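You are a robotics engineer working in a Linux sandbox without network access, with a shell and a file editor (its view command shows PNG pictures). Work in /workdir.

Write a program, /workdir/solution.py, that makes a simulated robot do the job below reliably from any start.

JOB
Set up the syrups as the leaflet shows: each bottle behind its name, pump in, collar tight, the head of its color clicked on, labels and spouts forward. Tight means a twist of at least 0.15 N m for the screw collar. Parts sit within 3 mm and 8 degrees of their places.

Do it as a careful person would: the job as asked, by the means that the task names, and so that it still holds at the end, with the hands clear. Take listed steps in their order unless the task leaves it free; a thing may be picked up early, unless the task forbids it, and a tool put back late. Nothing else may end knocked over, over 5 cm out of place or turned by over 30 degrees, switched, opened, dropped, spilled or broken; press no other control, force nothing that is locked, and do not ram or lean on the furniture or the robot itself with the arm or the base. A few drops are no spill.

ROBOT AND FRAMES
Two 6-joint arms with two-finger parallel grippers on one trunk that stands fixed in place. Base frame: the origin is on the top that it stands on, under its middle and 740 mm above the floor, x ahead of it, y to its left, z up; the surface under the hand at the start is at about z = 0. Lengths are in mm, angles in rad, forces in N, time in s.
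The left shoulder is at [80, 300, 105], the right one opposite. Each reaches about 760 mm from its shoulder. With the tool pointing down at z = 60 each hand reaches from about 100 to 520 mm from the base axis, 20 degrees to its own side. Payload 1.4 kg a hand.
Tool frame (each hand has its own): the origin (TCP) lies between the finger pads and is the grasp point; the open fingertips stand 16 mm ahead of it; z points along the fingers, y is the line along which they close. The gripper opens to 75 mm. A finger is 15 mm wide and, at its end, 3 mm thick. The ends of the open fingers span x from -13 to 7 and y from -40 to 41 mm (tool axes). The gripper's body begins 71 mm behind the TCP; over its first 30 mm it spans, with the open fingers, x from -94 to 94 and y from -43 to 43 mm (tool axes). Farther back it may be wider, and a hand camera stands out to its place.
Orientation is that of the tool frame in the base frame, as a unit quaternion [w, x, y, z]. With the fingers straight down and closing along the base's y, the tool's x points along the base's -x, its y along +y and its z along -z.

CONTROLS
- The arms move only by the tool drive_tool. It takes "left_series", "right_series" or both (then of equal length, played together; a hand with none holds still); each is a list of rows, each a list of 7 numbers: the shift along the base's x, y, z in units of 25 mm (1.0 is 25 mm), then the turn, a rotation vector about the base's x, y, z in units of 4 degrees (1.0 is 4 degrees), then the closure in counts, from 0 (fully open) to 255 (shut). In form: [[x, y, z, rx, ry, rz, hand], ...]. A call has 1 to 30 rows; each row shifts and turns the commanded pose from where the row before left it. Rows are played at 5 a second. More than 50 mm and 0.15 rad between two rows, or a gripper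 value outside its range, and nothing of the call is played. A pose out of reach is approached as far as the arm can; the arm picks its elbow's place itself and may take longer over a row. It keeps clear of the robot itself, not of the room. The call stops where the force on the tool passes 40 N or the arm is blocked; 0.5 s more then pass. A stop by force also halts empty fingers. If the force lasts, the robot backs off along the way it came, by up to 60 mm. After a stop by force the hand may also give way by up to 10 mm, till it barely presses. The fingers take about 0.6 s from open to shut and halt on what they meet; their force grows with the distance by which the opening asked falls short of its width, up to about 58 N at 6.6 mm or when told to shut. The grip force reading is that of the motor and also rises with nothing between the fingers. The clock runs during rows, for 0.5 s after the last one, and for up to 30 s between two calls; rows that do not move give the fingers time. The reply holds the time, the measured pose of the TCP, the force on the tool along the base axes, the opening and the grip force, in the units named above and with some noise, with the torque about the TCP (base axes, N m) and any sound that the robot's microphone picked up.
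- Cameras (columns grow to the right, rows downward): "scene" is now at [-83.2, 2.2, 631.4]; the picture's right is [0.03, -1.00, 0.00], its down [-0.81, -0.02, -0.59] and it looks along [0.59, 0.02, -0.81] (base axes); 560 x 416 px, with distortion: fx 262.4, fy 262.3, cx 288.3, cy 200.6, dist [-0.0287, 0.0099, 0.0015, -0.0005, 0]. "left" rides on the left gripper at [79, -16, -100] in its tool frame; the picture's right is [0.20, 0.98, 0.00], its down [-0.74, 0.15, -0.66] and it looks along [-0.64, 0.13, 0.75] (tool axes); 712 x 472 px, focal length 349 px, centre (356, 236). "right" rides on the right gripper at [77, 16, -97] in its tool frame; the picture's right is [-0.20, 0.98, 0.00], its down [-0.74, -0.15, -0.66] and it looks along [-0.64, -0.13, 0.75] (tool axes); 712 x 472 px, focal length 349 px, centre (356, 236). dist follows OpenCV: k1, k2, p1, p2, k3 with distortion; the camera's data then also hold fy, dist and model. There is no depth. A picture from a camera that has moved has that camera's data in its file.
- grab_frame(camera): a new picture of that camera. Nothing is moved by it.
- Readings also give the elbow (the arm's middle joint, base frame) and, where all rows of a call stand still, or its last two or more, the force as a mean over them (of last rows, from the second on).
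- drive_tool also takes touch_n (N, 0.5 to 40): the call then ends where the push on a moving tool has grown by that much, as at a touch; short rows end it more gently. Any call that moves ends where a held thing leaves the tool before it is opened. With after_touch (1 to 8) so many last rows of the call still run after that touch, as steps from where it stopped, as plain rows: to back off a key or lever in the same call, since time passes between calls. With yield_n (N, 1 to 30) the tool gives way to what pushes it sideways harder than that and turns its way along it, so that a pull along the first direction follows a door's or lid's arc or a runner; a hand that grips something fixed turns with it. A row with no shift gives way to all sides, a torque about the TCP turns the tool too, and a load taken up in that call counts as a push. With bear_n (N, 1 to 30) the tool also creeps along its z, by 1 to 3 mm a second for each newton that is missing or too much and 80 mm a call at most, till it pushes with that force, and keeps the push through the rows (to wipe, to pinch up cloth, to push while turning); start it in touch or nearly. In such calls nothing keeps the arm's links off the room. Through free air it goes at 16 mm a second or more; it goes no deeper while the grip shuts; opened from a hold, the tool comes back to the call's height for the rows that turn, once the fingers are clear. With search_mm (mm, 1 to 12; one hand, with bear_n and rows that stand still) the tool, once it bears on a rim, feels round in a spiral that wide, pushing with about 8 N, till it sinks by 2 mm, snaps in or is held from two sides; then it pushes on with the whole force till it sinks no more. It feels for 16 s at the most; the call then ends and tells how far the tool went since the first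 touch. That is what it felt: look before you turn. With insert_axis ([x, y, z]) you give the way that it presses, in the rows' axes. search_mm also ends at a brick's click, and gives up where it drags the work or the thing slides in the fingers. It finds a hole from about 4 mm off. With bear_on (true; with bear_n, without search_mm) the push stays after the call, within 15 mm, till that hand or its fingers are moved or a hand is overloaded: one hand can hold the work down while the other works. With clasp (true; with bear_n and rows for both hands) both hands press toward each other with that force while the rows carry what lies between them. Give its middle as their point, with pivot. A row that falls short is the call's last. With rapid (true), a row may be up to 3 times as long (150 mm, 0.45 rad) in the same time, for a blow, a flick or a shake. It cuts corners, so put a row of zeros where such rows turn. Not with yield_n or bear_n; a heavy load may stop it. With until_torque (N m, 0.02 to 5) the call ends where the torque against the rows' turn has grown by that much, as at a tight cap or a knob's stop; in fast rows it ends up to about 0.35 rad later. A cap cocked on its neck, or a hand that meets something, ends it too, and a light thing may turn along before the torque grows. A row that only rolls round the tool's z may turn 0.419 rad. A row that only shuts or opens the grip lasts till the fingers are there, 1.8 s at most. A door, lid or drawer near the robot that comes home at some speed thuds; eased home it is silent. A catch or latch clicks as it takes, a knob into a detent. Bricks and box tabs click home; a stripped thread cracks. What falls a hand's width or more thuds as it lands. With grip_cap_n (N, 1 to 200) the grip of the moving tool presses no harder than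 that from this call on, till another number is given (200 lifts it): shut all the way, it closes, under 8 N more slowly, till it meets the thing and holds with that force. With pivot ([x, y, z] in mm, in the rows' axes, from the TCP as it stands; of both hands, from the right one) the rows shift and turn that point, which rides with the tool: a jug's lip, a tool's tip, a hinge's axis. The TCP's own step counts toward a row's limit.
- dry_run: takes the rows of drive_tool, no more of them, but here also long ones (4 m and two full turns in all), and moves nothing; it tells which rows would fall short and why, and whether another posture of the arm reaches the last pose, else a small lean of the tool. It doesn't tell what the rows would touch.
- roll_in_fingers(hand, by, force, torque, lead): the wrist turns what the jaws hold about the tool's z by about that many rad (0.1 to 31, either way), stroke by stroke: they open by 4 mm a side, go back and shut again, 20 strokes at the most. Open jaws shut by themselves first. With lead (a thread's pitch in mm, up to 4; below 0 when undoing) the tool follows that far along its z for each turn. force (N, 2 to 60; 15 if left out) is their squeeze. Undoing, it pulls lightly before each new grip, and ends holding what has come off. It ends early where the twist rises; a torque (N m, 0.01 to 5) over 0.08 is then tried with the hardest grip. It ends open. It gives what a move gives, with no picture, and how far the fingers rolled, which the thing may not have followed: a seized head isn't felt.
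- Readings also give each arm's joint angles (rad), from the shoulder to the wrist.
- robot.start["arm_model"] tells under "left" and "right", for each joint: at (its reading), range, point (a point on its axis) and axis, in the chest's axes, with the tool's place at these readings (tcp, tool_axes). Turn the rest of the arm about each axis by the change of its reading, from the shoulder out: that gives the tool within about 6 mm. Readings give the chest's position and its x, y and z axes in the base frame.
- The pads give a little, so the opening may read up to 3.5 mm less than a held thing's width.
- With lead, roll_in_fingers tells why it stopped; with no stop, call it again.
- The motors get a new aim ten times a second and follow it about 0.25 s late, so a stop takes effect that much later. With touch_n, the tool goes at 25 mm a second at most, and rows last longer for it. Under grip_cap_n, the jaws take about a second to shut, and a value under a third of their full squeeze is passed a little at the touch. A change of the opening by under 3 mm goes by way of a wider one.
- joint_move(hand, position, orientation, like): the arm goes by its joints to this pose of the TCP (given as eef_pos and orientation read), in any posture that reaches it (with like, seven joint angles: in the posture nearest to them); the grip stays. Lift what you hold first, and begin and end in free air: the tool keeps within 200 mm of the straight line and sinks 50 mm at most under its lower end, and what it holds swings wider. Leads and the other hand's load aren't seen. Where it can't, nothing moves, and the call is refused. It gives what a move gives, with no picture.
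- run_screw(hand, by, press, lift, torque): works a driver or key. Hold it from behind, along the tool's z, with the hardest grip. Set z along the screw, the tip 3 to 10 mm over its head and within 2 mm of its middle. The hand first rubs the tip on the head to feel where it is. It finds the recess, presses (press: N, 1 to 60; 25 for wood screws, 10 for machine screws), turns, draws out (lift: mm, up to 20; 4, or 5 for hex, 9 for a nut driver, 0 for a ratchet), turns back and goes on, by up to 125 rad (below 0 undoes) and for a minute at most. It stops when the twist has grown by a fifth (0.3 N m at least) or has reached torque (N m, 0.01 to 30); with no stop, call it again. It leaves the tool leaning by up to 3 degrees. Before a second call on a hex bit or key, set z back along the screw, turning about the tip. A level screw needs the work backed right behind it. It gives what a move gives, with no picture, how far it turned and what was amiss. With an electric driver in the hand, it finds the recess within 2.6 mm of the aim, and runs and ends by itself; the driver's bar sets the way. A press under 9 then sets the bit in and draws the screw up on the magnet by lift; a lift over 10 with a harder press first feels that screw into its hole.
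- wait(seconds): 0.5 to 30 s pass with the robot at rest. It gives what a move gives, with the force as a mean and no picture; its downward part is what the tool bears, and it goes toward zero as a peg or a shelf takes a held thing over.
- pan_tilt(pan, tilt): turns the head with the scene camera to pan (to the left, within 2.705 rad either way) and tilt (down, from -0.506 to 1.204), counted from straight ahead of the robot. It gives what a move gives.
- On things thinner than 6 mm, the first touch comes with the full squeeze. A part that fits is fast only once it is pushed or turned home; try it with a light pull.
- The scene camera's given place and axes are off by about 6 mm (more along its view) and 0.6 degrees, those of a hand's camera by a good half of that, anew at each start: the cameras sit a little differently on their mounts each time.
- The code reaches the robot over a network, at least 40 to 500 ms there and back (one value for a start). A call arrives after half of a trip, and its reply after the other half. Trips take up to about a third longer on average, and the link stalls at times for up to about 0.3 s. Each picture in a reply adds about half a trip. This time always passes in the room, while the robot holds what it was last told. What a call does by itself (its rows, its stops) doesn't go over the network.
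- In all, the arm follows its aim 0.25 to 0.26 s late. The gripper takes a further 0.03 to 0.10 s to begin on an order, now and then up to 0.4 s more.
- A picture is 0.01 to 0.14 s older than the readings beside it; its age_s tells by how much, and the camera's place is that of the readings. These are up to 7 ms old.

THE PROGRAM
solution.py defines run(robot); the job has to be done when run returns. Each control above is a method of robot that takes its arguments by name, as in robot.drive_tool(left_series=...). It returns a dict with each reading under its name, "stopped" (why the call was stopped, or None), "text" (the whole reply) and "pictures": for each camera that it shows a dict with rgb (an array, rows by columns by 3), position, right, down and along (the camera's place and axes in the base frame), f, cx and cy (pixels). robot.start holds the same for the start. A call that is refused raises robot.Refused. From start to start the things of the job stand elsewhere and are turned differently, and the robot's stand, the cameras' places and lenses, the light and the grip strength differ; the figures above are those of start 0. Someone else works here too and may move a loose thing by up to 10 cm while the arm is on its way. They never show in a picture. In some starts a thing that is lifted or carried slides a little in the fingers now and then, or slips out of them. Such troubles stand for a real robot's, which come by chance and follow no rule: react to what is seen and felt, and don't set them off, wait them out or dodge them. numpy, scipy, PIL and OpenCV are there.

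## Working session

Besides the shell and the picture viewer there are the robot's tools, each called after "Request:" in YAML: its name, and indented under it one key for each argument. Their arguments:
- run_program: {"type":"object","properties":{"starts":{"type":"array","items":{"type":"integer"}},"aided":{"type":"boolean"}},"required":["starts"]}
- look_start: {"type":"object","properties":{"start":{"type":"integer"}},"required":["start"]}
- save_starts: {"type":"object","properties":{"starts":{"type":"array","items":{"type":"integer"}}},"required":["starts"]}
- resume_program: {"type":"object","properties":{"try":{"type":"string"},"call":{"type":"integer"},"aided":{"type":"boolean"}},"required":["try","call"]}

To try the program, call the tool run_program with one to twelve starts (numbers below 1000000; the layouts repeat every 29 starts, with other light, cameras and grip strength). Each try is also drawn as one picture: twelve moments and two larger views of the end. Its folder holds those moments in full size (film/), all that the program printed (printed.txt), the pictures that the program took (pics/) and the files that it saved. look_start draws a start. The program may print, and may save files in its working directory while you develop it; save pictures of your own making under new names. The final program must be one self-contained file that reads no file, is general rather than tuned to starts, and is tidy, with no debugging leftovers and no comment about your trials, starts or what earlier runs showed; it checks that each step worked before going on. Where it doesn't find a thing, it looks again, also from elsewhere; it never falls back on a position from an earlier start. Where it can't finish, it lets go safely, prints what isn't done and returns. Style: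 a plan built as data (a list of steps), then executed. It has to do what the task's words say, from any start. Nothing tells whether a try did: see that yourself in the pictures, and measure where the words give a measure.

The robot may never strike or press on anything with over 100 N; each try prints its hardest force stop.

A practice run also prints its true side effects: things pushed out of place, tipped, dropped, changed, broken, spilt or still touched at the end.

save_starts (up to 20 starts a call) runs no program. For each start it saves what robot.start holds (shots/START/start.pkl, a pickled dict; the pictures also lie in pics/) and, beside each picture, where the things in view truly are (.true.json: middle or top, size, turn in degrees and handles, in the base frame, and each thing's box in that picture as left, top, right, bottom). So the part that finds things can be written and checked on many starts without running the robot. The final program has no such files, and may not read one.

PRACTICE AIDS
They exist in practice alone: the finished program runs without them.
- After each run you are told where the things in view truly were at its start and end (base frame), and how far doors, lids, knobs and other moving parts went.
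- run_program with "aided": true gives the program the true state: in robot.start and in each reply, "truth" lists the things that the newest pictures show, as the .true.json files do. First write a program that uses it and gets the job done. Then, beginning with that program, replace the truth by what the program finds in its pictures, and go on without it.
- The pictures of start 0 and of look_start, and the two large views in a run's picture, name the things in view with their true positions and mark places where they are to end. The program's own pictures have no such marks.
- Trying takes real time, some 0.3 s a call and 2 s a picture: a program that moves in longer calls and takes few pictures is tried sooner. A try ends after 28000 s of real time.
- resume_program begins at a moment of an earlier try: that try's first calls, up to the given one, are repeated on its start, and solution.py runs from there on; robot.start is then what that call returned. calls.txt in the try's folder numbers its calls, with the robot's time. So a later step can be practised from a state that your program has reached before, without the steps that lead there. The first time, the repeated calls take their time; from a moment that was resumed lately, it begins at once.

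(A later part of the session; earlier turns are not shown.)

```bash
cd /workdir; cat src/70_handling.py src/80_job.py
```

```text
# --------------------------------------------------------- choosing grasps

@dataclass(frozen=True)
class Grip:
    height: float       # of the TCP over the thing's foot
    width: float        # what the fingers read when they hold it
    tilts: range        # degrees
    depth: float        # how far the thing sinks into or over its host
    touch: float        # the push (N) at which it counts as having landed
    watched: tuple      # the heights over the table that have to be in sight as it goes in


GRIPS = {"bottle": Grip(143, 26.0, range(12, 72, 7), 28, 3.5, (40, 160)),
         "pump": Grip(143, 12.5, range(42, 80, 6), 126, 2.0, (85, 260)),
         "collar": Grip(19, 34.0, range(-9, 50, 8), 51, 2.5, (110, 245)),
         "head": Grip(22, 24.0, range(-9, 50, 8), 12, 2.5, (165, 250))}
HEADINGS = wrap(np.arange(0, 360, 10) * DEG)
FINGER_GAP, APPROACH, HOVER, OVERSHOOT = 23.0, 55.0, 10.0, 14.0
GRIP_FORCE = 45.0


@dataclass(frozen=True)
class Site:
    """A place for a thing: in a host's frame or, without a host, on the table."""
    host: Thing
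    local: Pose

    @property
    def pose(self):
        return self.host.pose @ self.local if self.host else self.local

    def turned(self, angle):
        return Site(self.host, self.local.swung(angle, self.local.p))

    def rise(self, thing):
        """How high over the site a thing is free to move sideways."""
        return HOVER + (GRIPS[thing.kind].depth if self.host else 12)


def grasp(kind, heading, tilt):
    """A tool pose in a thing's frame that has the thing in the middle of the pads."""
    return tool_pose(GRIPS[kind].height * UP - 3 * np.cos(tilt * DEG) * toward(heading), heading, tilt * DEG)


def visit(tool, rise=0.0):
    """The poses that a hand passes as it comes to a grasp along its fingers and lifts from there."""
    lifts = np.linspace(rise + OVERSHOOT, 0, int(rise / 45) + 2)[:-1] if rise else ()
    return [tool] + [tool.shifted(z * UP) for z in lifts] + [backed(tool, d) for d in (APPROACH, APPROACH / 2)]


def grasp_strains(world, thing, site, lifted=True):
    """How hard it is to take or leave a thing at a site, by arm, tilt and heading."""
    grip = GRIPS[thing.kind]
    solids = world.solids([thing], thing.blocks(site.pose))
    strains = np.full((2, len(grip.tilts), len(HEADINGS)), np.inf)
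    for a, arm in enumerate(world.arms):
        space = Space(arm.model, solids, grip.width + FINGER_GAP)
        for (t, tilt), (h, heading) in itertools.product(enumerate(grip.tilts), enumerate(HEADINGS)):
            across_spout = abs(np.sin(heading)) * (thing.kind == "head")
            if across_spout < 0.7:
                poses = visit(site.pose @ grasp(thing.kind, heading, tilt), lifted * site.rise(thing))
                strains[a, t, h] = space.strain(poses) + abs(tilt - 15) / 100 + 0.3 * across_spout
    return strains


def turn_cost(kind, angle):
    """What it costs to leave a thing turned by an angle from how it should stand."""
    off = abs(wrap(angle))
    return np.where(off < 0.01, 0, {"head": np.inf, "bottle": 0.5 + 0.3 * off}.get(kind, 0))


def best_transfer(kind, takes, leaves):
    """The cost of the best grasp that suits two sites, and its arm, tilt and heading."""
    costs = takes[..., None] + leaves[..., None, :] + turn_cost(kind, HEADINGS - HEADINGS[:, None])
    a, t, h, _ = np.unravel_index(costs.argmin(), costs.shape)
    return costs.min(), a, grasp(kind, HEADINGS[h], GRIPS[kind].tilts[t])


def free_spots(world, thing):
    """Roomy sites on the table, those first that are near the thing and easy to reach."""
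    grid = np.mgrid[130:470:40, -480:481:40, 0:1].reshape(3, -1).T.astype(float)
    solids = world.solids([thing])
    room = np.minimum(solids.distance(grid + (0, 0, 10)), solids.distance(grid + (-25, 0, 10)))
    reach = np.min([abs(norm((grid - arm.model.base)[:, :2]) - 330) for arm in world.arms], 0)
    cost = 0.25 * norm(grid - thing.pose.p) + reach - 2 * np.minimum(room, 70)
    return [Site(None, standing(*grid[k])) for k in np.argsort(cost) if room[k] > 45]


def stopover(world, thing, takes, leaves, suits=lambda site: True):
    """A spot on the table from which a thing can be taken to its site, and the grasp to get it there."""
    options = []
    for spot in itertools.islice(filter(suits, free_spots(world, thing)), 30):
        there = grasp_strains(world, thing, spot)
        cost, a, hold = best_transfer(thing.kind, takes, there)
        cost += best_transfer(thing.kind, there, leaves)[0]
        if cost < np.inf:
            options.append((cost, world.arms[a], hold, spot))
            if len(options) == 3:
                break
    if not options:
        raise Failure(f"no grasp takes the {thing} to its place")
    return min(options, key=lambda option: option[0])[1:]


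def suited_site(world, arm, thing, site, any_yaw=False):
    """The site, turned as is best for the thing as the hand now holds it; or None."""
    options = []
    for angle in HEADINGS:
        turned = site.turned(angle)
        cost = 0.1 * abs(angle) if any_yaw else turn_cost(thing.kind, angle)
        if cost < np.inf:
            space = Space(arm.model, world.solids([thing]), GRIPS[thing.kind].width + FINGER_GAP)
            tool = turned.pose @ thing.local.inverse()
            options.append((cost + space.strain(visit(tool, site.rise(thing)), -2, DEG), turned))
    cost, best = min(options, key=lambda option: option[0])
    return best if cost < np.inf else None


# ------------------------------------------------------- taking and leaving

def holds(arm, thing):
    return abs(arm.opening - GRIPS[thing.kind].width) < 5.5


def confirm(world, thing, views):
    """A thing's pose as some fresh views show it. Fails if anything has been moved."""
    if any([world.take_stock(view) for view in views]):
        raise Failure("things have been moved")
    base = thing.host if thing.host and thing.kind != "bottle" else thing
    group, before = world.with_riders(base), base.pose
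    if presence(joined_shape(group, before), before, views, world.solids(group))[1] < 0.12:
        return thing.pose
    seen = world.sighted(group, views)
    if seen is None or norm(seen.p - before.p) > 10:
        raise Missing(base)
    pose = seen @ before.inverse() @ thing.pose
    base.pose = standing(*seen.p[:2], before.p[2], seen.yaw)
    return pose


def come_near(world, arm, tool, opening, rise=0.0):
    world.make_room(arm, visit(tool, rise))
    arm.open(opening)
    world.travel(arm, backed(tool, APPROACH))


def close_on(world, arm, thing, hold, rise=0.0):
    """Shut the fingers on a thing, looking before each move. Gives its pose in the tool frame."""
    grip = GRIPS[thing.kind]
    come_near(world, arm, thing.pose @ hold, grip.width + FINGER_GAP, rise)
    for tolerance in (1.5, 1.0):
        seen = confirm(world, thing, [world.look(arm)])
        arm.settle(seen @ hold, tolerance, step=12)
    held = arm.pose.inverse() @ seen
    arm.shut(GRIP_FORCE)
    if not holds(arm, thing):
        raise Failure(f"the fingers missed the {thing}")
    return held.shifted(held(grip.height * UP) * (0, -1, 0))


def take(world, arm, thing, hold):
    rise = Site(thing.host, thing.local).rise(thing)
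    thing.local, thing.host = close_on(world, arm, thing, hold, rise), arm
    arm.model.load = 0.3 * (thing.kind == "bottle")
    arm.shift((rise + OVERSHOOT) * UP, 12)


def let_go(arm, width):
    arm.open(width + FINGER_GAP)
    arm.line(backed(arm.aim, APPROACH), 12)


def measure_hold(world, arm, thing, views):
    """Find how the thing now sits in the fingers, where it may have slid or swung."""
    frame = standing(*arm.pose.p, bearing(arm.pose.R[:, 1]) - np.pi / 2)
    solids, inner, fits = world.solids([thing]), frame.inverse() @ thing.pose, []
    long = GRIPS[thing.kind].height > 100
    for slide, swing in itertools.product((0, -6, 5), (0, 3, -3, 7, -7, 12, -12) if long else (0, 10, -10)):
        guess = frame @ Pose(slide * UP, rot_y(swing * DEG)) @ inner
        spread = (2.5, 1.2, 2.5, 0.7, 2.0, 5 * thing.has_corners)
        fit = fit_shape(thing.shape, guess, spread, views, (8, 5, 3, 2), solids.hide, frame)
        fits.append((fit.worth * (1 - 0.005 * abs(slide) - 0.005 * abs(swing)), fit.pose))
    pose = max(fits, key=lambda entry: entry[0])[1]
    if presence(thing.shape, pose, views, solids)[0] > 0.2:
        thing.pose = pose


def measure_site(world, site, views):
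    """The site's pose in the same views as the held thing, so that their errors cancel."""
    parts = [world.part_of(site.host, kind) for kind in ("collar", "pump")]
    group = [part for part in parts + [site.host] if part][:2]
    if site.host.kind != "bottle":
        group = world.with_riders(site.host)
    seen = world.sighted(group, views, (2.5, 2.5, 1.5, 0.2, 0.2, 1), (7, 5, 3, 2))
    if seen is None:
        raise Missing(site.host)
    return standing(*(seen @ group[0].pose.inverse() @ site.pose).p, site.pose.yaw)


def line_up(world, arm, thing, site):
    """Bring the held thing straight over its site by both hands' cameras. Gives the pose to lower it to."""
    goal, rise = site.pose, site.rise(thing)
    for extra in (10, 0, 0, 0):
        arm.settle(goal.shifted((rise + extra) * UP) @ thing.local.inverse(), 1.5 + extra / 4, thing.local.p)
        views = [world.look(each) for each in world.arms]
        if any([world.take_stock(view) for view in views]):
            raise Failure("things have been moved")
        measure_hold(world, arm, thing, views)
        if site.host:
            goal = measure_site(world, site, views)
        if not extra and norm((goal.p - thing.pose.p)[:2]) < 3 and thing.pose.lean < 3 * DEG:
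            break
    arm.settle(goal.shifted(rise * UP) @ thing.local.inverse(), 1.0, thing.local.p)
    return goal


def steer(arm, tool, step):
    """Make one step, and take back part of any drift off the tool pose's upright line."""
    arm.play([arm.aim.nudged(step + arm.pose.gap_to(tool) * (0.6, 0.6, 0, 0.5, 0.5, 0.5))])


def lower(arm, thing, goal):
    """Lower the held thing until it lands. Gives how high over the goal that was."""
    tool, lags, shaken = goal @ thing.local.inverse(), [], 0
    while True:
        height = thing.pose.p[2] - goal.p[2]
        lags.append(arm.pose.p[2] - arm.aim.p[2])
        pressed = lags[-1] - np.percentile(lags, 35)
        if height < -8 or len(lags) > 70:
            return height
        if pressed < max(3.5, -GRIPS[thing.kind].touch * arm.give()[2]):
            steer(arm, tool, vec(0, 0, -7 if 58 < height < 118 else -3.5 if height > 5 else -2, 0, 0, 0))
        elif height < 3 + 4 * (thing.kind == "head") or shaken == 2:
            return height
        else:
            shaken += 1
            aim = arm.aim
            arm.play([aim.shifted(2 * shaken * toward(a)) for a in np.arange(9) * np.pi / 4] + [aim] * 2)


def press_home(arm, thing, goal, snaps):
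    """Press ever harder, straight down, until one more snap has been heard."""
    tool = goal @ thing.local.inverse()
    for _ in range(14):
        if arm.link.snaps > snaps:
            break
        steer(arm, tool, 1.5 * arm.give())
    return arm.link.snaps > snaps


def column_marks(point, low, high, radius=16):
    return np.array([point * (1, 1, 0) + z * UP + radius * toward(a)
                     for z in np.linspace(low, high, 6) for a in np.arange(4) * np.pi / 2])


def put(world, arm, thing, site):
    """Take the held thing to a site, set it there under the other hand's eye, and let go."""
    grip, rise, helper = GRIPS[thing.kind], site.rise(thing), world.other(arm)
    tool = site.pose @ thing.local.inverse()
    in_rack = site.host and site.host.kind != "stand"
    top = site.pose.p[2] + rise
    marks = column_marks(site.pose.p, *(grip.watched if in_rack else (top - 20, top + 0.7 * grip.height)))
    sideways = [bearing(side * tool.R[:, 1]) for side in (1, -1)]
    subjects = [thing] + (world.with_riders(site.host) if in_rack and thing.kind != "bottle" else [site.host])
    swept = np.vstack([arm.spheres(pose) for pose in visit(tool, rise)])
    if not world.aim_camera(helper, marks, subjects, sideways, swept):
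        world.park(helper, False)
    if world.take_stock(world.look(helper)):
        raise Failure("things have been moved")
    post = helper.aimed
    world.travel(arm, tool.shifted((rise + OVERSHOOT) * UP))
    if helper.aimed is not post:
        world.aim_camera(helper, marks, subjects, sideways, swept)
    for _ in range(3):
        goal, snaps = line_up(world, arm, thing, site), arm.link.snaps
        height = lower(arm, thing, goal)
        clicks_on = in_rack and thing.kind == "head"
        seated = height < 8.5 and press_home(arm, thing, goal, snaps) if clicks_on else -7 < height < 4
        if seated:
            break
        arm.line(arm.pose, 4)
        arm.line(goal.shifted(rise * UP) @ thing.local.inverse(), 8)
    else:
        raise Failure(f"the {thing} did not go into its place")
    arm.line(arm.pose.shifted(-UP), 4)
    thing.hand_to(site.host)
    thing.pose, arm.model.load = standing(*site.pose.p, thing.pose.yaw), 0.0
    let_go(arm, grip.width)


def set_aside(world, arm):
    """Leave what a hand holds in a safe place: a pump in the stand, anything else on the table."""
    thing = world.part_of(arm)
    sites = free_spots(world, thing)
    if thing.kind == "pump":
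        stand = world.the("stand")
        sites = [Site(stand, hole) for hole in map(hole_pose, range(4))
                 if all(norm(pump.pose.p - stand.pose(hole.p)) > 20 for pump in world.every("pump"))]
    for site in sites:
        site = suited_site(world, arm, thing, site, any_yaw=True)
        if site:
            return put(world, arm, thing, site)
    raise Failure(f"there is no place to leave the {thing}")


def bring(world, things, site):
    """Bring the handiest of some like things to a site, by way of the table if one grasp won't do."""
    for _ in range(3):
        for arm in world.arms:
            held = world.part_of(arm)
            suited = held in things and suited_site(world, arm, held, site)
            if suited:
                put(world, arm, held, suited)
                return held
            if held:
                set_aside(world, arm)
        world.take_stock(world.overview())
        leaves = grasp_strains(world, things[0], site)
        options = []
        for thing in things:
            takes = grasp_strains(world, thing, Site(thing.host, thing.local))
            options.append((*best_transfer(thing.kind, takes, leaves), thing, takes))
        cost, a, hold, thing, takes = min(options, key=lambda option: (option[0], option[4].min()))
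        if cost < np.inf:
            take(world, world.arms[a], thing, hold)
        elif thing.kind == "pump" or takes.min() + leaves.min() == np.inf:
            break
        else:
            arm, hold, spot = stopover(world, thing, takes, leaves)
            take(world, arm, thing, hold)
            put(world, arm, thing, suited_site(world, arm, thing, spot) or spot)
    raise Failure(f"no hand can bring the {things[0]} to its place")


# ----------------------------------------------------------------- turning

THREAD_PITCH, THREAD_TURNS = 3.0, 2.0
TWIST_GRIP, TIGHT_TWIST = 35.0, 0.28
HOLD_OPENING = 68.0


def best_sweep(strains, steps, worth):
    """In strains by (..., heading): the cheapest run of headings, each step of it being worth something.

    Gives its cost, the index of its first heading, and its signed number of steps."""
    worst, best = strains, (np.inf, None, 0)
    for count in range(1, abs(steps) + 1):
        signed = count * np.sign(steps)
        worst = np.maximum(worst, np.roll(strains, -signed, -1))
        if worst.min() - worth * count < best[0]:
            best = worst.min() - worth * count, np.unravel_index(worst.argmin(), worst.shape), signed
    return best


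def swing(arm, goal, axis, step=12):
    """Turn the hand about an upright line to a goal."""
    aim = arm.aim
    angle = wrap(bearing(goal.R[:, 1]) - bearing(aim.R[:, 1]))
    rest = aim.gap_to(goal.swung(-angle, axis))
    arm.follow([aim.nudged(t * rest).swung(t * angle, axis) for t in np.linspace(0, 1, 21)[1:]], step)


def turn(world, thing, angle):
    """Turn a thing where it stands, as far toward an angle as one grasp allows. Gives how far."""
    strains = grasp_strains(world, thing, Site(thing.host, thing.local), lifted=False)
    steps = int(np.sign(angle) * min(np.ceil(abs(angle) / (10 * DEG)), 14))
    cost, index, steps = best_sweep(strains, steps, 0.25)
    if cost == np.inf:
        raise Failure(f"no hand can turn the {thing}")
    arm, grip = world.arms[index[0]], GRIPS[thing.kind]
    close_on(world, arm, thing, grasp(thing.kind, HEADINGS[index[2]], grip.tilts[index[1]]))
    start, axis = arm.pose, thing.pose.p
    angle = np.clip(angle, -abs(steps) * 10 * DEG, abs(steps) * 10 * DEG)
    world.make_room(arm, [pose for t in (0.3, 0.6, 1) for pose in visit(start.swung(t * angle, axis))], 15)
    swing(arm, arm.aim.swung(angle, axis), axis)
    arm.settle(start.swung(angle, axis), 2.0, tries=2)
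    let_go(arm, grip.width)
    return angle


def plan_twist(world, bottle, collar, without=()):
    """How one hand can hold a bottle while the other turns its collar.

    Gives the turning arm, its first grasp, the angle of a stroke, and the other hand's pose; or None."""
    grip, solids, front = GRIPS["collar"], world.solids(without), bottle.host.pose.yaw
    strains = grasp_strains(world, collar, Site(bottle, collar.local), lifted=False)
    best, least = None, np.inf
    for a, arm in enumerate(world.arms):
        holder = world.other(arm)
        space = Space(holder.model, solids, HOLD_OPENING)
        bodies = {(t, h): arm.spheres(collar.pose @ grasp("collar", HEADINGS[h], grip.tilts[t]), 50)
                  for t, h in np.argwhere(strains[a] < np.inf)}
        for heading, tilt, height in itertools.product(range(-80, 81, 8), (62, 70, 78, 84, 90), (60, 80, 100)):
            hold = tool_pose(bottle.pose(height * UP), front + heading * DEG, tilt * DEG)
            strain = space.strain(visit(hold))
            if strain == np.inf:
                continue
            spheres, beside = holder.spheres(hold, 56), strains[a].copy()
            for index, body in bodies.items():
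                gap = (sphere_distance(body[:, :3] - 4 * UP, spheres) - body[:, 3]).min()
                beside[index] += 2 * np.exp(-gap / 6) if gap > 3 else np.inf
            cost, index, steps = best_sweep(beside, -12, 0.2)
            if steps <= -3 and cost + strain < least:
                first = collar.pose @ grasp("collar", HEADINGS[index[1]], grip.tilts[index[0]])
                best, least = (arm, first, steps * 10 * DEG, hold), cost + strain
    return best


def screw_down(arm, collar, first, stroke):
    """Turn a collar stroke by stroke until it takes a firm twist twice running."""
    axis, turned, twists = collar.pose.p, 0.0, []

    def twist_to(angle):
        sunk = THREAD_PITCH * min(turned / (2 * np.pi), THREAD_TURNS)
        swing(arm, first.swung(angle, axis).shifted(offset - sunk * UP), axis)
        twists.append(arm.read("ft_torque")[2])
        return twists[-1] - np.clip(np.median(twists), 0.05, 0.25) > TIGHT_TWIST

    while turned < 2 * np.pi * (THREAD_TURNS + 1.5):
        start = first.shifted(-THREAD_PITCH * min(turned / (2 * np.pi), THREAD_TURNS) * UP)
        swing(arm, start, axis)
        arm.settle(start, 1.2, tries=3)
        offset = (arm.aim.p - arm.pose.p) / 2 - UP
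        arm.shut(TWIST_GRIP)
        if not holds(arm, collar):
            raise Failure("the fingers missed the collar")
        angles = np.linspace(0, stroke + 5 * DEG, int(np.ceil(-stroke / (22 * DEG))) + 1)
        for angle in angles[1:]:
            turned -= angles[1]
            if twist_to(angle) and twist_to(angle - 5 * DEG):
                return
        arm.open(50)
    raise Failure("the collar turns without getting tight")


# ----------------------------------------------------------------- the job

PUMP_SEAT = BOTTLE_HEIGHT - PUMP_FLANGE     # the heights of the parts' feet over the bottle's
COLLAR_LOOSE, COLLAR_TIGHT, HEAD_SEAT = 148.0, 142.0, 187.0
FACING_LIMIT = 3.5 * DEG
TRIES = 5


def racked(world, flavour, *parts):
    """The bottle of a flavour, provided that it stands in its cup and has the parts named."""
    bottle = world.the("bottle", flavour)
    if bottle.host is not world.the("rack"):
        raise Failure(f"the {bottle} is not in its cup")
    for kind in parts:
        if not world.part_of(bottle, kind):
            raise Failure(f"the {bottle} has no {kind}")
    return bottle


def look_over(world, bottle, low, high, angle):
    """Both hands' views of a bottle between two heights, from either side of the front."""
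    views, front = [], bottle.host.pose.yaw
    marks = column_marks(bottle.pose.p, low, high, BOTTLE_RADIUS)
    for arm in world.arms:
        if world.aim_camera(arm, marks, world.with_riders(bottle), [front - arm.side * angle * DEG]):
            views.append(world.look(arm))
    confirm(world, bottle, views)
    return views


def height_over_seat(world, part, views):
    """How much higher on its bottle a part shows than it should."""
    bottle = part.host
    seen = world.sighted([part], views, (2, 2, 4, 0, 0, 4))
    if seen is None:
        raise Missing(part)
    below = world.part_of(bottle, "collar") if part.kind == "head" else bottle
    base = world.sighted([below], views, (2, 2, 1.5, 0, 0, 0)) or below.pose
    return (seen.p - part.pose.p)[2] - (base.p - below.pose.p)[2]


def add_part(world, bottle, kind, seat, flavour=""):
    if not world.part_of(bottle, kind):
        loose = [thing for thing in world.every(kind)
                 if thing.flavour == flavour and thing.host not in world.every("bottle")]
        if not loose:
            raise Failure(f"no {kind} was found for the {bottle}")
        bring(world, loose, Site(bottle, standing(0, 0, seat, -bottle.local.yaw)))
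        height_over_seat(world, world.part_of(bottle, kind), [world.look(arm) for arm in world.arms])


def stand_bottle(world, flavour):
    bottle, rack = world.the("bottle", flavour), world.the("rack")
    if bottle.host is not rack:
        bring(world, [bottle], Site(rack, Pose(cup_offset(rack.names.index(flavour)) + CUP_FLOOR * UP)))
    confirm(world, bottle, [world.look(arm) for arm in world.arms])


def face_label(world, flavour):
    bottle = racked(world, flavour)
    for _ in range(6):
        doubt = world.find_front(bottle, look_over(world, bottle, 60, 110, 40))
        if abs(bottle.local.yaw) < FACING_LIMIT and doubt < 12 * DEG:
            return
        turned = turn(world, world.part_of(bottle, "collar") or bottle, -bottle.local.yaw or DEG)
        bottle.pose = bottle.pose.swung(turned, bottle.pose.p)
    raise Failure("the label does not come to face forward")


def insert_pump(world, flavour):
    add_part(world, racked(world, flavour), "pump", PUMP_SEAT)


def slip_on_collar(world, flavour):
    add_part(world, racked(world, flavour, "pump"), "collar", COLLAR_LOOSE)


def clear_the_front(world, bottle, collar):
    """Move a small part away that keeps a hand from holding the bottle."""
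    loose = [thing for thing in world.things if thing.host is None and thing.kind in ("head", "collar")]
    plan = plan_twist(world, bottle, collar, loose)
    if plan is None:
        raise Failure(f"the hands cannot both get at the {bottle}")
    swept = np.vstack([world.other(plan[0]).spheres(pose) for pose in visit(plan[3])])

    def distance(place):
        return sphere_distance(place.pose([(0, 0, 15), (-30, 0, 15)]), swept).min()

    thing = min(loose, key=distance)
    takes = grasp_strains(world, thing, Site(None, thing.pose))
    arm, hold, spot = stopover(world, thing, takes, np.zeros(takes.shape), lambda site: distance(site) > 110)
    take(world, arm, thing, hold)
    put(world, arm, thing, suited_site(world, arm, thing, spot, any_yaw=True) or spot)


def tighten_collar(world, flavour):
    bottle = racked(world, flavour, "collar")
    collar = world.part_of(bottle, "collar")
    world.take_stock(world.overview())
    for _ in range(3):
        plan = plan_twist(world, bottle, collar)
        if plan:
            break
        clear_the_front(world, bottle, collar)
    else:
        raise Failure(f"there is no room to hold the {bottle}")
    arm, first, stroke, hold = plan
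    holder, planned = world.other(arm), bottle.pose.p
    come_near(world, holder, hold, HOLD_OPENING)
    arm.open(54)
    world.travel(arm, backed(first, APPROACH), False)
    off = confirm(world, bottle, [world.look(each) for each in world.arms]).p - planned
    holder.settle(hold.shifted(off), 1.0, step=10)
    if abs(holder.shut(GRIP_FORCE) - 2 * BOTTLE_RADIUS) > 6:
        raise Failure(f"the fingers missed the {bottle}")
    first = first.shifted(off + 2 * UP)
    arm.line(first, 12)
    screw_down(arm, collar, first, stroke)
    arm.open(50)
    holder.open(HOLD_OPENING)
    for each in (holder, arm):
        each.line(backed(each.aim, APPROACH), 12)
    collar.local = standing(0, 0, COLLAR_TIGHT)
    if height_over_seat(world, collar, [world.look(each) for each in world.arms]) > 3:
        raise Failure("the collar stopped short of its seat")
    bottle.sealed = True


def click_on_head(world, flavour):
    bottle = racked(world, flavour, "collar")
    if not bottle.sealed:
        raise Failure(f"the collar of the {bottle} is not tight")
    add_part(world, bottle, "head", HEAD_SEAT, flavour)


def face_spout(world, flavour):
    """Turn the head to the front; the bottle may turn along, so its label is checked each time."""
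    bottle = racked(world, flavour, "head")
    head = world.part_of(bottle, "head")
    for _ in range(4):
        face_label(world, flavour)
        views = look_over(world, bottle, 165, 235, 35)
        world.find_front(head, views)
        if height_over_seat(world, head, views) > 2.5:
            raise Failure(f"the {head} sits too high")
        off = wrap(head.pose.yaw - bottle.host.pose.yaw)
        if abs(off) < 1.4 * FACING_LIMIT:
            return
        head.pose = head.pose.swung(turn(world, head, -off), head.pose.p)
    raise Failure("the spout does not come to face forward")


@dataclass
class Step:
    stage: int          # the steps of one stage may be taken in any order
    text: str
    action: callable
    flavour: str
    tries: int = 0


STAGES = (("stand the {} bottle behind its name", stand_bottle),
          ("turn the {} label forward", face_label),
          ("put a pump into the {} bottle", insert_pump),
          ("slip a collar over the {} pump", slip_on_collar),
          ("screw the {} collar tight", tighten_collar),
          ("bring the {} label back to the front", face_label),
          ("click the {} head on", click_on_head),
          ("see that the {} spout and label face forward", face_spout))


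def make_plan():
    return [Step(stage, text.format(flavour), action, flavour)
            for stage, (text, action) in enumerate(STAGES) for flavour in reversed(FLAVOURS)]


def recover(world, trouble):
    """After a failed step: open the empty hands, draw them back, and find what has gone missing."""
    missing = [trouble.thing] if isinstance(trouble, Missing) else []
    for arm in world.arms:
        held = world.part_of(arm)
        if held and arm.opening > 4:
            continue
        if held:
            held.hand_to(None)
            missing.append(held)
        arm.model.load = 0.0
        if arm.closure == 255:
            arm.open(min(arm.opening + 18, FULL_OPENING))
        arm.take_reading_as_order()
        space, away = world.space(arm), backed(arm.pose, APPROACH)
        if space.gaps(arm.q).min() < 12 and space.strain([away], 0, 0) < np.inf:
            arm.line(away, 12)
    for thing in missing:
        world.hunt(thing)


def attempt(action, *arguments):
    """Gives the failure that an action ended in, or None."""
    try:
        action(*arguments)
    except Failure as failure:
        return failure
    return None


def execute(world, plan):
    """Take the steps in turn, a failed one again later in its stage. Gives those left undone."""
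    undone = []
    while plan:
        step = plan.pop(0)
        step.tries += 1
        trouble = attempt(step.action, world, step.flavour)
        if trouble is None:
            print(f"Done: {step.text}.")
            continue
        print(f"Could not {step.text}: {trouble}.")
        mishap = attempt(recover, world, trouble)
        if mishap:
            print(f"Could not recover: {mishap}.")
        if step.tries == TRIES:
            undone.append(step)
        else:
            holding = any(world.part_of(arm) for arm in world.arms)
            plan.insert(0 if holding else sum(later.stage == step.stage for later in plan), step)
    return undone


def run(robot):
    world, plan = World(robot), make_plan()
    trouble = attempt(world.survey)
    if trouble:
        print(f"Could not survey the table: {trouble}.")
    undone = plan if trouble else execute(world, plan)
    for arm in world.arms:
        if world.part_of(arm):
            attempt(set_aside, world, arm)
        attempt(world.park, arm)
    for step in undone:
        print(f"Not done: {step.text}.")
    if not undone:
        print("All four syrups are set up.")
```

```bash
cd /workdir; cat dev/spy.py dev/tools.py dev/lay.py dev/s1.py tmp/det.py; ls runs runs/019_start14 tmp | head -150
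```

```text
import sys,pickle,time,traceback
def slim(r):
    r=dict(r)
    if r.get('pictures'): r['pictures']={c:dict(p,rgb=cv2.imencode('.png',p['rgb'])[1]) for c,p in r['pictures'].items()}
    return r
class Spy:
    def __init__(s,robot): s.r=robot;s.start=robot.start;s.Refused=robot.Refused;s.n=0;s.f=open('log.pk','wb');s.put(('start',{},slim(robot.start)))
    def put(s,e): pickle.dump(e,s.f);s.f.flush()
    def __getattr__(s,n):
        def f(**k):
            r=getattr(s.r,n)(**k);s.n+=1;s.put((n,k,slim(r)));s.last=r
            extra=[l for l in r['text'].split('\n') if not l.startswith(('left_','right_','clock','chest','head pan'))and 'allow a turn' not in l]
            if extra and n!='grab_frame': print('   #',s.n,extra)
            return r
        return f
import pickle,glob,sys,time,json
for f in sorted(glob.glob('/workdir/src/[1-9]*.py')): exec(compile(open(f).read(),f,'exec'))
np.set_printoptions(precision=2,suppress=True,linewidth=220)
def bright(v,g=1.5): return (255*np.clip(v.rgb*(g/255),0,1)**.8).astype(np.uint8)
def overlay(v,items,S=1,crop=None,g=1.5,mask=False):
    im=bright(v,g)
    if mask: im[cv2.Canny((v.map('open')*255).astype(np.uint8),50,100)>0]=(255,0,0)
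    im=cv2.resize(im,None,fx=S,fy=S,interpolation=cv2.INTER_CUBIC);P=[]
    for shape,pose in items:
        px=shape_pixels(v,shape,pose);P.append(px); f,a,w,s=match_edges(v,shape,pose,2)
        for p,ww,ss in zip(px,w,s):
            if abs(p).max()<3000: cv2.circle(im,tuple(((p+.5)*S*8-4).astype(int)),8 if S>1 else 5,(0,255,255) if ww>.1 else (255,0,255) if ss else (90,90,255),-1,cv2.LINE_AA,3)
    if crop:
        c=np.clip(np.median(np.vstack(P),0),crop,np.array(v.rgb.shape[1::-1])-crop); im=im[int((c[1]-crop[1])*S):int((c[1]+crop[1])*S),int((c[0]-crop[0])*S):int((c[0]+crop[0])*S)]
    return np.ascontiguousarray(im[::-1,::-1]) if v.tool is not None else im
def tile(rows,f='/workdir/tmp/a.png'):
    def pad(i,h,w): return np.pad(i,((0,h-i.shape[0]),(0,w-i.shape[1]),(0,0)))
    R=[np.hstack([pad(i,max(j.shape[0] for j in r),i.shape[1]+2) for i in r]) for r in rows if r]
    cv2.imwrite(f,np.vstack([pad(r,r.shape[0]+2,max(j.shape[1] for j in R)) for r in R])[...,::-1])
def fit_free(make,x0,sig,views,reaches=(8,5,3,2,2),hidden=None):
    "make(x)->(shape,pose)"
    x0=np.array(x0,float);sig=np.array(sig,float);z=np.zeros(len(x0))
    for reach in reaches:
        found,across,weight,ins=(np.concatenate(p) for p in zip(*[match_edges(v,*make(x0+z*sig),reach,hidden) for v in views]))
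        f=lambda z:((np.vstack([shape_pixels(v,*make(x0+z*sig)) for v in views])-found)*across).sum(1)
        r=f(z);J=np.array([(f(z+1e-3*e)-r)/1e-3 for e in np.eye(len(z))]).T
        for s in np.geomspace(reach,max(.15*reach,.6),5):
            w=weight/(1+(r/s)**2)**2;d=-np.linalg.solve(J.T*w@J+np.eye(len(z)),J.T@(w*r)+z);z=z+d;r=r+J@d
    print('  support %.2f'%(((abs(r)<1.5)&(weight>.1)).sum()/ins.sum()),'med %.2f'%np.median(abs(r[weight>.1])),end=' ')
    return x0+z*sig
def oldviews(run):
    g={};exec(open('/workdir/dev/cal0.py').read(),g)
    return [View(dict(rgb=v['rgb'],f=349.,cx=356,cy=236),Pose(v['p'],v['R']),Pose(v['tp'],v['tR']),v['r'][v['h']+'_gripper_width']) for v in g['calviews'](run)]
def cal0():
    L,E,P=pickle.load(open('/workdir/tmp/cal0.pkl','rb'))
    V=[]
    for d in L:
        v=View(dict(rgb=d['rgb'],f=349.,cx=356,cy=236),Pose(*d['cam']),Pose(*d['tool']),d['w']);v.h=d['h'];V.append(v)
    return V,E,P
def load(run):
    d=sorted(glob.glob(f'/workdir/runs/{run}'))or sorted(glob.glob(f'/workdir/runs/{run}*'))
    f=open(d[-1]+'/log.pk','rb');L=[]
    while True:
        try: L.append(pickle.load(f))
        except EOFError: return L
def fat(r):
    r=dict(r)
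    if r.get('pictures'): r['pictures']={c:dict(p,rgb=cv2.imdecode(p['rgb'],1)) for c,p in r['pictures'].items()}
    return r
def alltruth(L):
    T=[]
    for n,k,r in L[::-1]:
        for t in (r.get('truth')or[]):
            if not any(u['name']==t['name'] and np.allclose(u['centre'],t['centre'],atol=2) for u in T): T.append(t)
    return T
def survey(run):
    L=load(run);st=fat(L[0][2]);M={h:ArmModel(st,h) for h in('left','right')};V=[];S=[]
    for n,k,r in L:
        if 'clock' in r: last=r
        if n=='grab_frame':
            c=k['camera'];p=fat(r)['pictures'][c]
            if c=='scene': S.append(p)
            else: V.append(M[c].view(p,last[c+'_gripper_width']))
    return M,V,S,alltruth(L)
import json,glob,numpy as np
def layout(s):
    T=[]
    for c in('scene','left','right'):
        for t in json.load(open(f'/workdir/shots/{s}/pics/000_{c}.true.json'))['things']:
            if not any(u['name']==t['name'] and np.allclose(u['centre'],t['centre'],atol=2) for u in T): T.append(t)
    return T
SV=((40,390,0,-85),(55,220,0,-105),(30,170,0,0),(5,200,0,80),(-50,230,0,105),(-52,400,0,75),(-48,400,28,30),(-40,420,58,10),(-62,380,0,-75),(-15,340,0,-90),(0,340,48,-20),(-50,150,0,-10),(-10,160,0,-10))
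def run(robot):
    sys.stdout=open("out.txt","w",buffering=1);np.set_printoptions(suppress=True,linewidth=200,precision=1)
    spy=Spy(robot);link=Link(spy);arms=[Arm(link,h) for h in('left','right')]
    def high(a,b,r,t,roll): return leaned_to_reach(a.model,tool_pose(a.model.base*(1,1,0)+r*toward(a.side*b*DEG)+235*UP,a.side*(b+roll)*DEG,t*DEG))
    blocks=[drum(50,0,650,-15),box((100,900),(-900,900),(0,180)),box((480,900),(-900,900),(0,280)),box((-900,900),(690,900),(0,900)),box((-900,900),(-900,-690),(0,900))]
    def travel(a,p):
        o=arms[a is arms[0]]
        t=time.time();r=Space(a.model,Solids(blocks,body_spheres(o.model,o.q,75)[1]),75).route(a.aimed,a.model.motors_for(p));t=time.time()-t
        a.follow([a.model.tool(q) for q in r],35,2);print(a.hand,len(r),round(t,2),'lag',a.pose.p-a.aim.p,((a.aimed-a.q)/DEG).round(2).tolist(),link.reading['clock'])
    for a in arms:
        p=a.pose;a.follow([leaned_to_reach(a.model,p.shifted((z-p.p[2])*UP)) for z in np.linspace(p.p[2],235,5)[1:]],25)
    for a in arms: travel(a,high(a,65,230,0,0))
    link.call('pan_tilt',pan=0,tilt=.95);link.call('grab_frame',camera='scene')
    for a in arms:
        for v in SV: travel(a,high(a,*v));a.look()
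        travel(a,high(a,65,230,0,0))
    link.call('grab_frame',camera='scene')
exec(open('/workdir/dev/tools.py').read())
M,V,S,T=survey(sys.argv[1])
t=time.time();C=Calibration(list(M.values()),V);print(len(C.points),'misfit',C.misfit(),time.time()-t)
fixed=[drum(50,0,650,-15)]+[b for y in(300,-300) for b in(box((20,100),(y-103,y+103),(0,8)),drum(55,0,130,60,y))]
things=[]
def go(kind,shape,n=1,fl='',**k):
    t=time.time();so=Solids(fixed+[b for x in things for b in x.blocks()]);F=search(shape,V,so,**k)
    print(kind,fl,'%.1fs'%(time.time()-t),*['%.2f(%.0f %.0f %.0f)'%(s,*p.p[:2],p.yaw/DEG) for s,p in F[:6]])
    for s,p in F[:n]:
        x=Thing(kind,shape,fl);x.pose=p;things.append(x)
        if kind=='bottle': print('    label',np.array(label_yaw(x,V,so))/DEG)
        if kind=='head': print('    spout',spout_yaw(x,V,so)/DEG)
        if kind=='rack': print('    ',tag_names(p,V))
for f in FLAVOURS: go('bottle',bottle_shape(f),fl=f,step=7,rise=10)
go('rack',rack_shape(['colour']*4),yaws=np.arange(-24,25,4)*DEG,step=10,rise=10)
C.anchor(things);print(C.misfit())
for f in FLAVOURS: go('head',head_body_shape(f),fl=f)
go('collar',collar_shape,4)
go('leaflet',leaflet_shape,yaws=np.arange(-21,22,3)*DEG,step=12)
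go('stand',stand_shape,yaws=np.arange(-50,51,5)*DEG,step=10)
for x in things:
    if x.kind=='head': x.has_corners=False
C.anchor(things);print(C.misfit())
for x in things:
    so=Solids(fixed+[b for y in things if y is not x for b in y.blocks()])
    print(x,x.pose.p,round(x.pose.yaw/DEG,1),np.array([presence(x.shape,x.pose,[v],so) for v in nearest_views(V,x.shape,x.pose,6)]).T.round(2).tolist())
for m in M.values(): e=m.errors;print('   ',e[:6]/DEG,e[6:9],e[9:12]/DEG,e[12:15],e[15:]/DEG)
print([(t['name'][-6:],t['centre'][:2],t['yaw']+90) for t in T if 'syrup pump'!=t['name']])
runs:
002_start1
004_start0
005_start0
005_start13
005_start22
006_start0
007_start0
008_start0
009_start0
010_start0
011_start0
012_start0
013_start0
014_start0
015_start0
016_start0
017_start0
018_start3
019_start14
019_start20
019_start25
019_start28

runs/019_start14:
calls.txt
film
film.png
log.pk
out.txt
pics
printed.txt
solution.py

tmp:
a.png
b.png
ba6.txt
ba_005_start0.pkl
ba_005_start13.pkl
ba_005_start22.pkl
ba_006_start0.pkl
cal0.pkl
det.py
f.py
k.py
m0.png
m12.png
m24.png
means.pkl
mk.py
mont.py
o14
o20
o25
o28
rk0.pkl
rk1.pkl
t.py
t2.py
t3.py
t4.py
```

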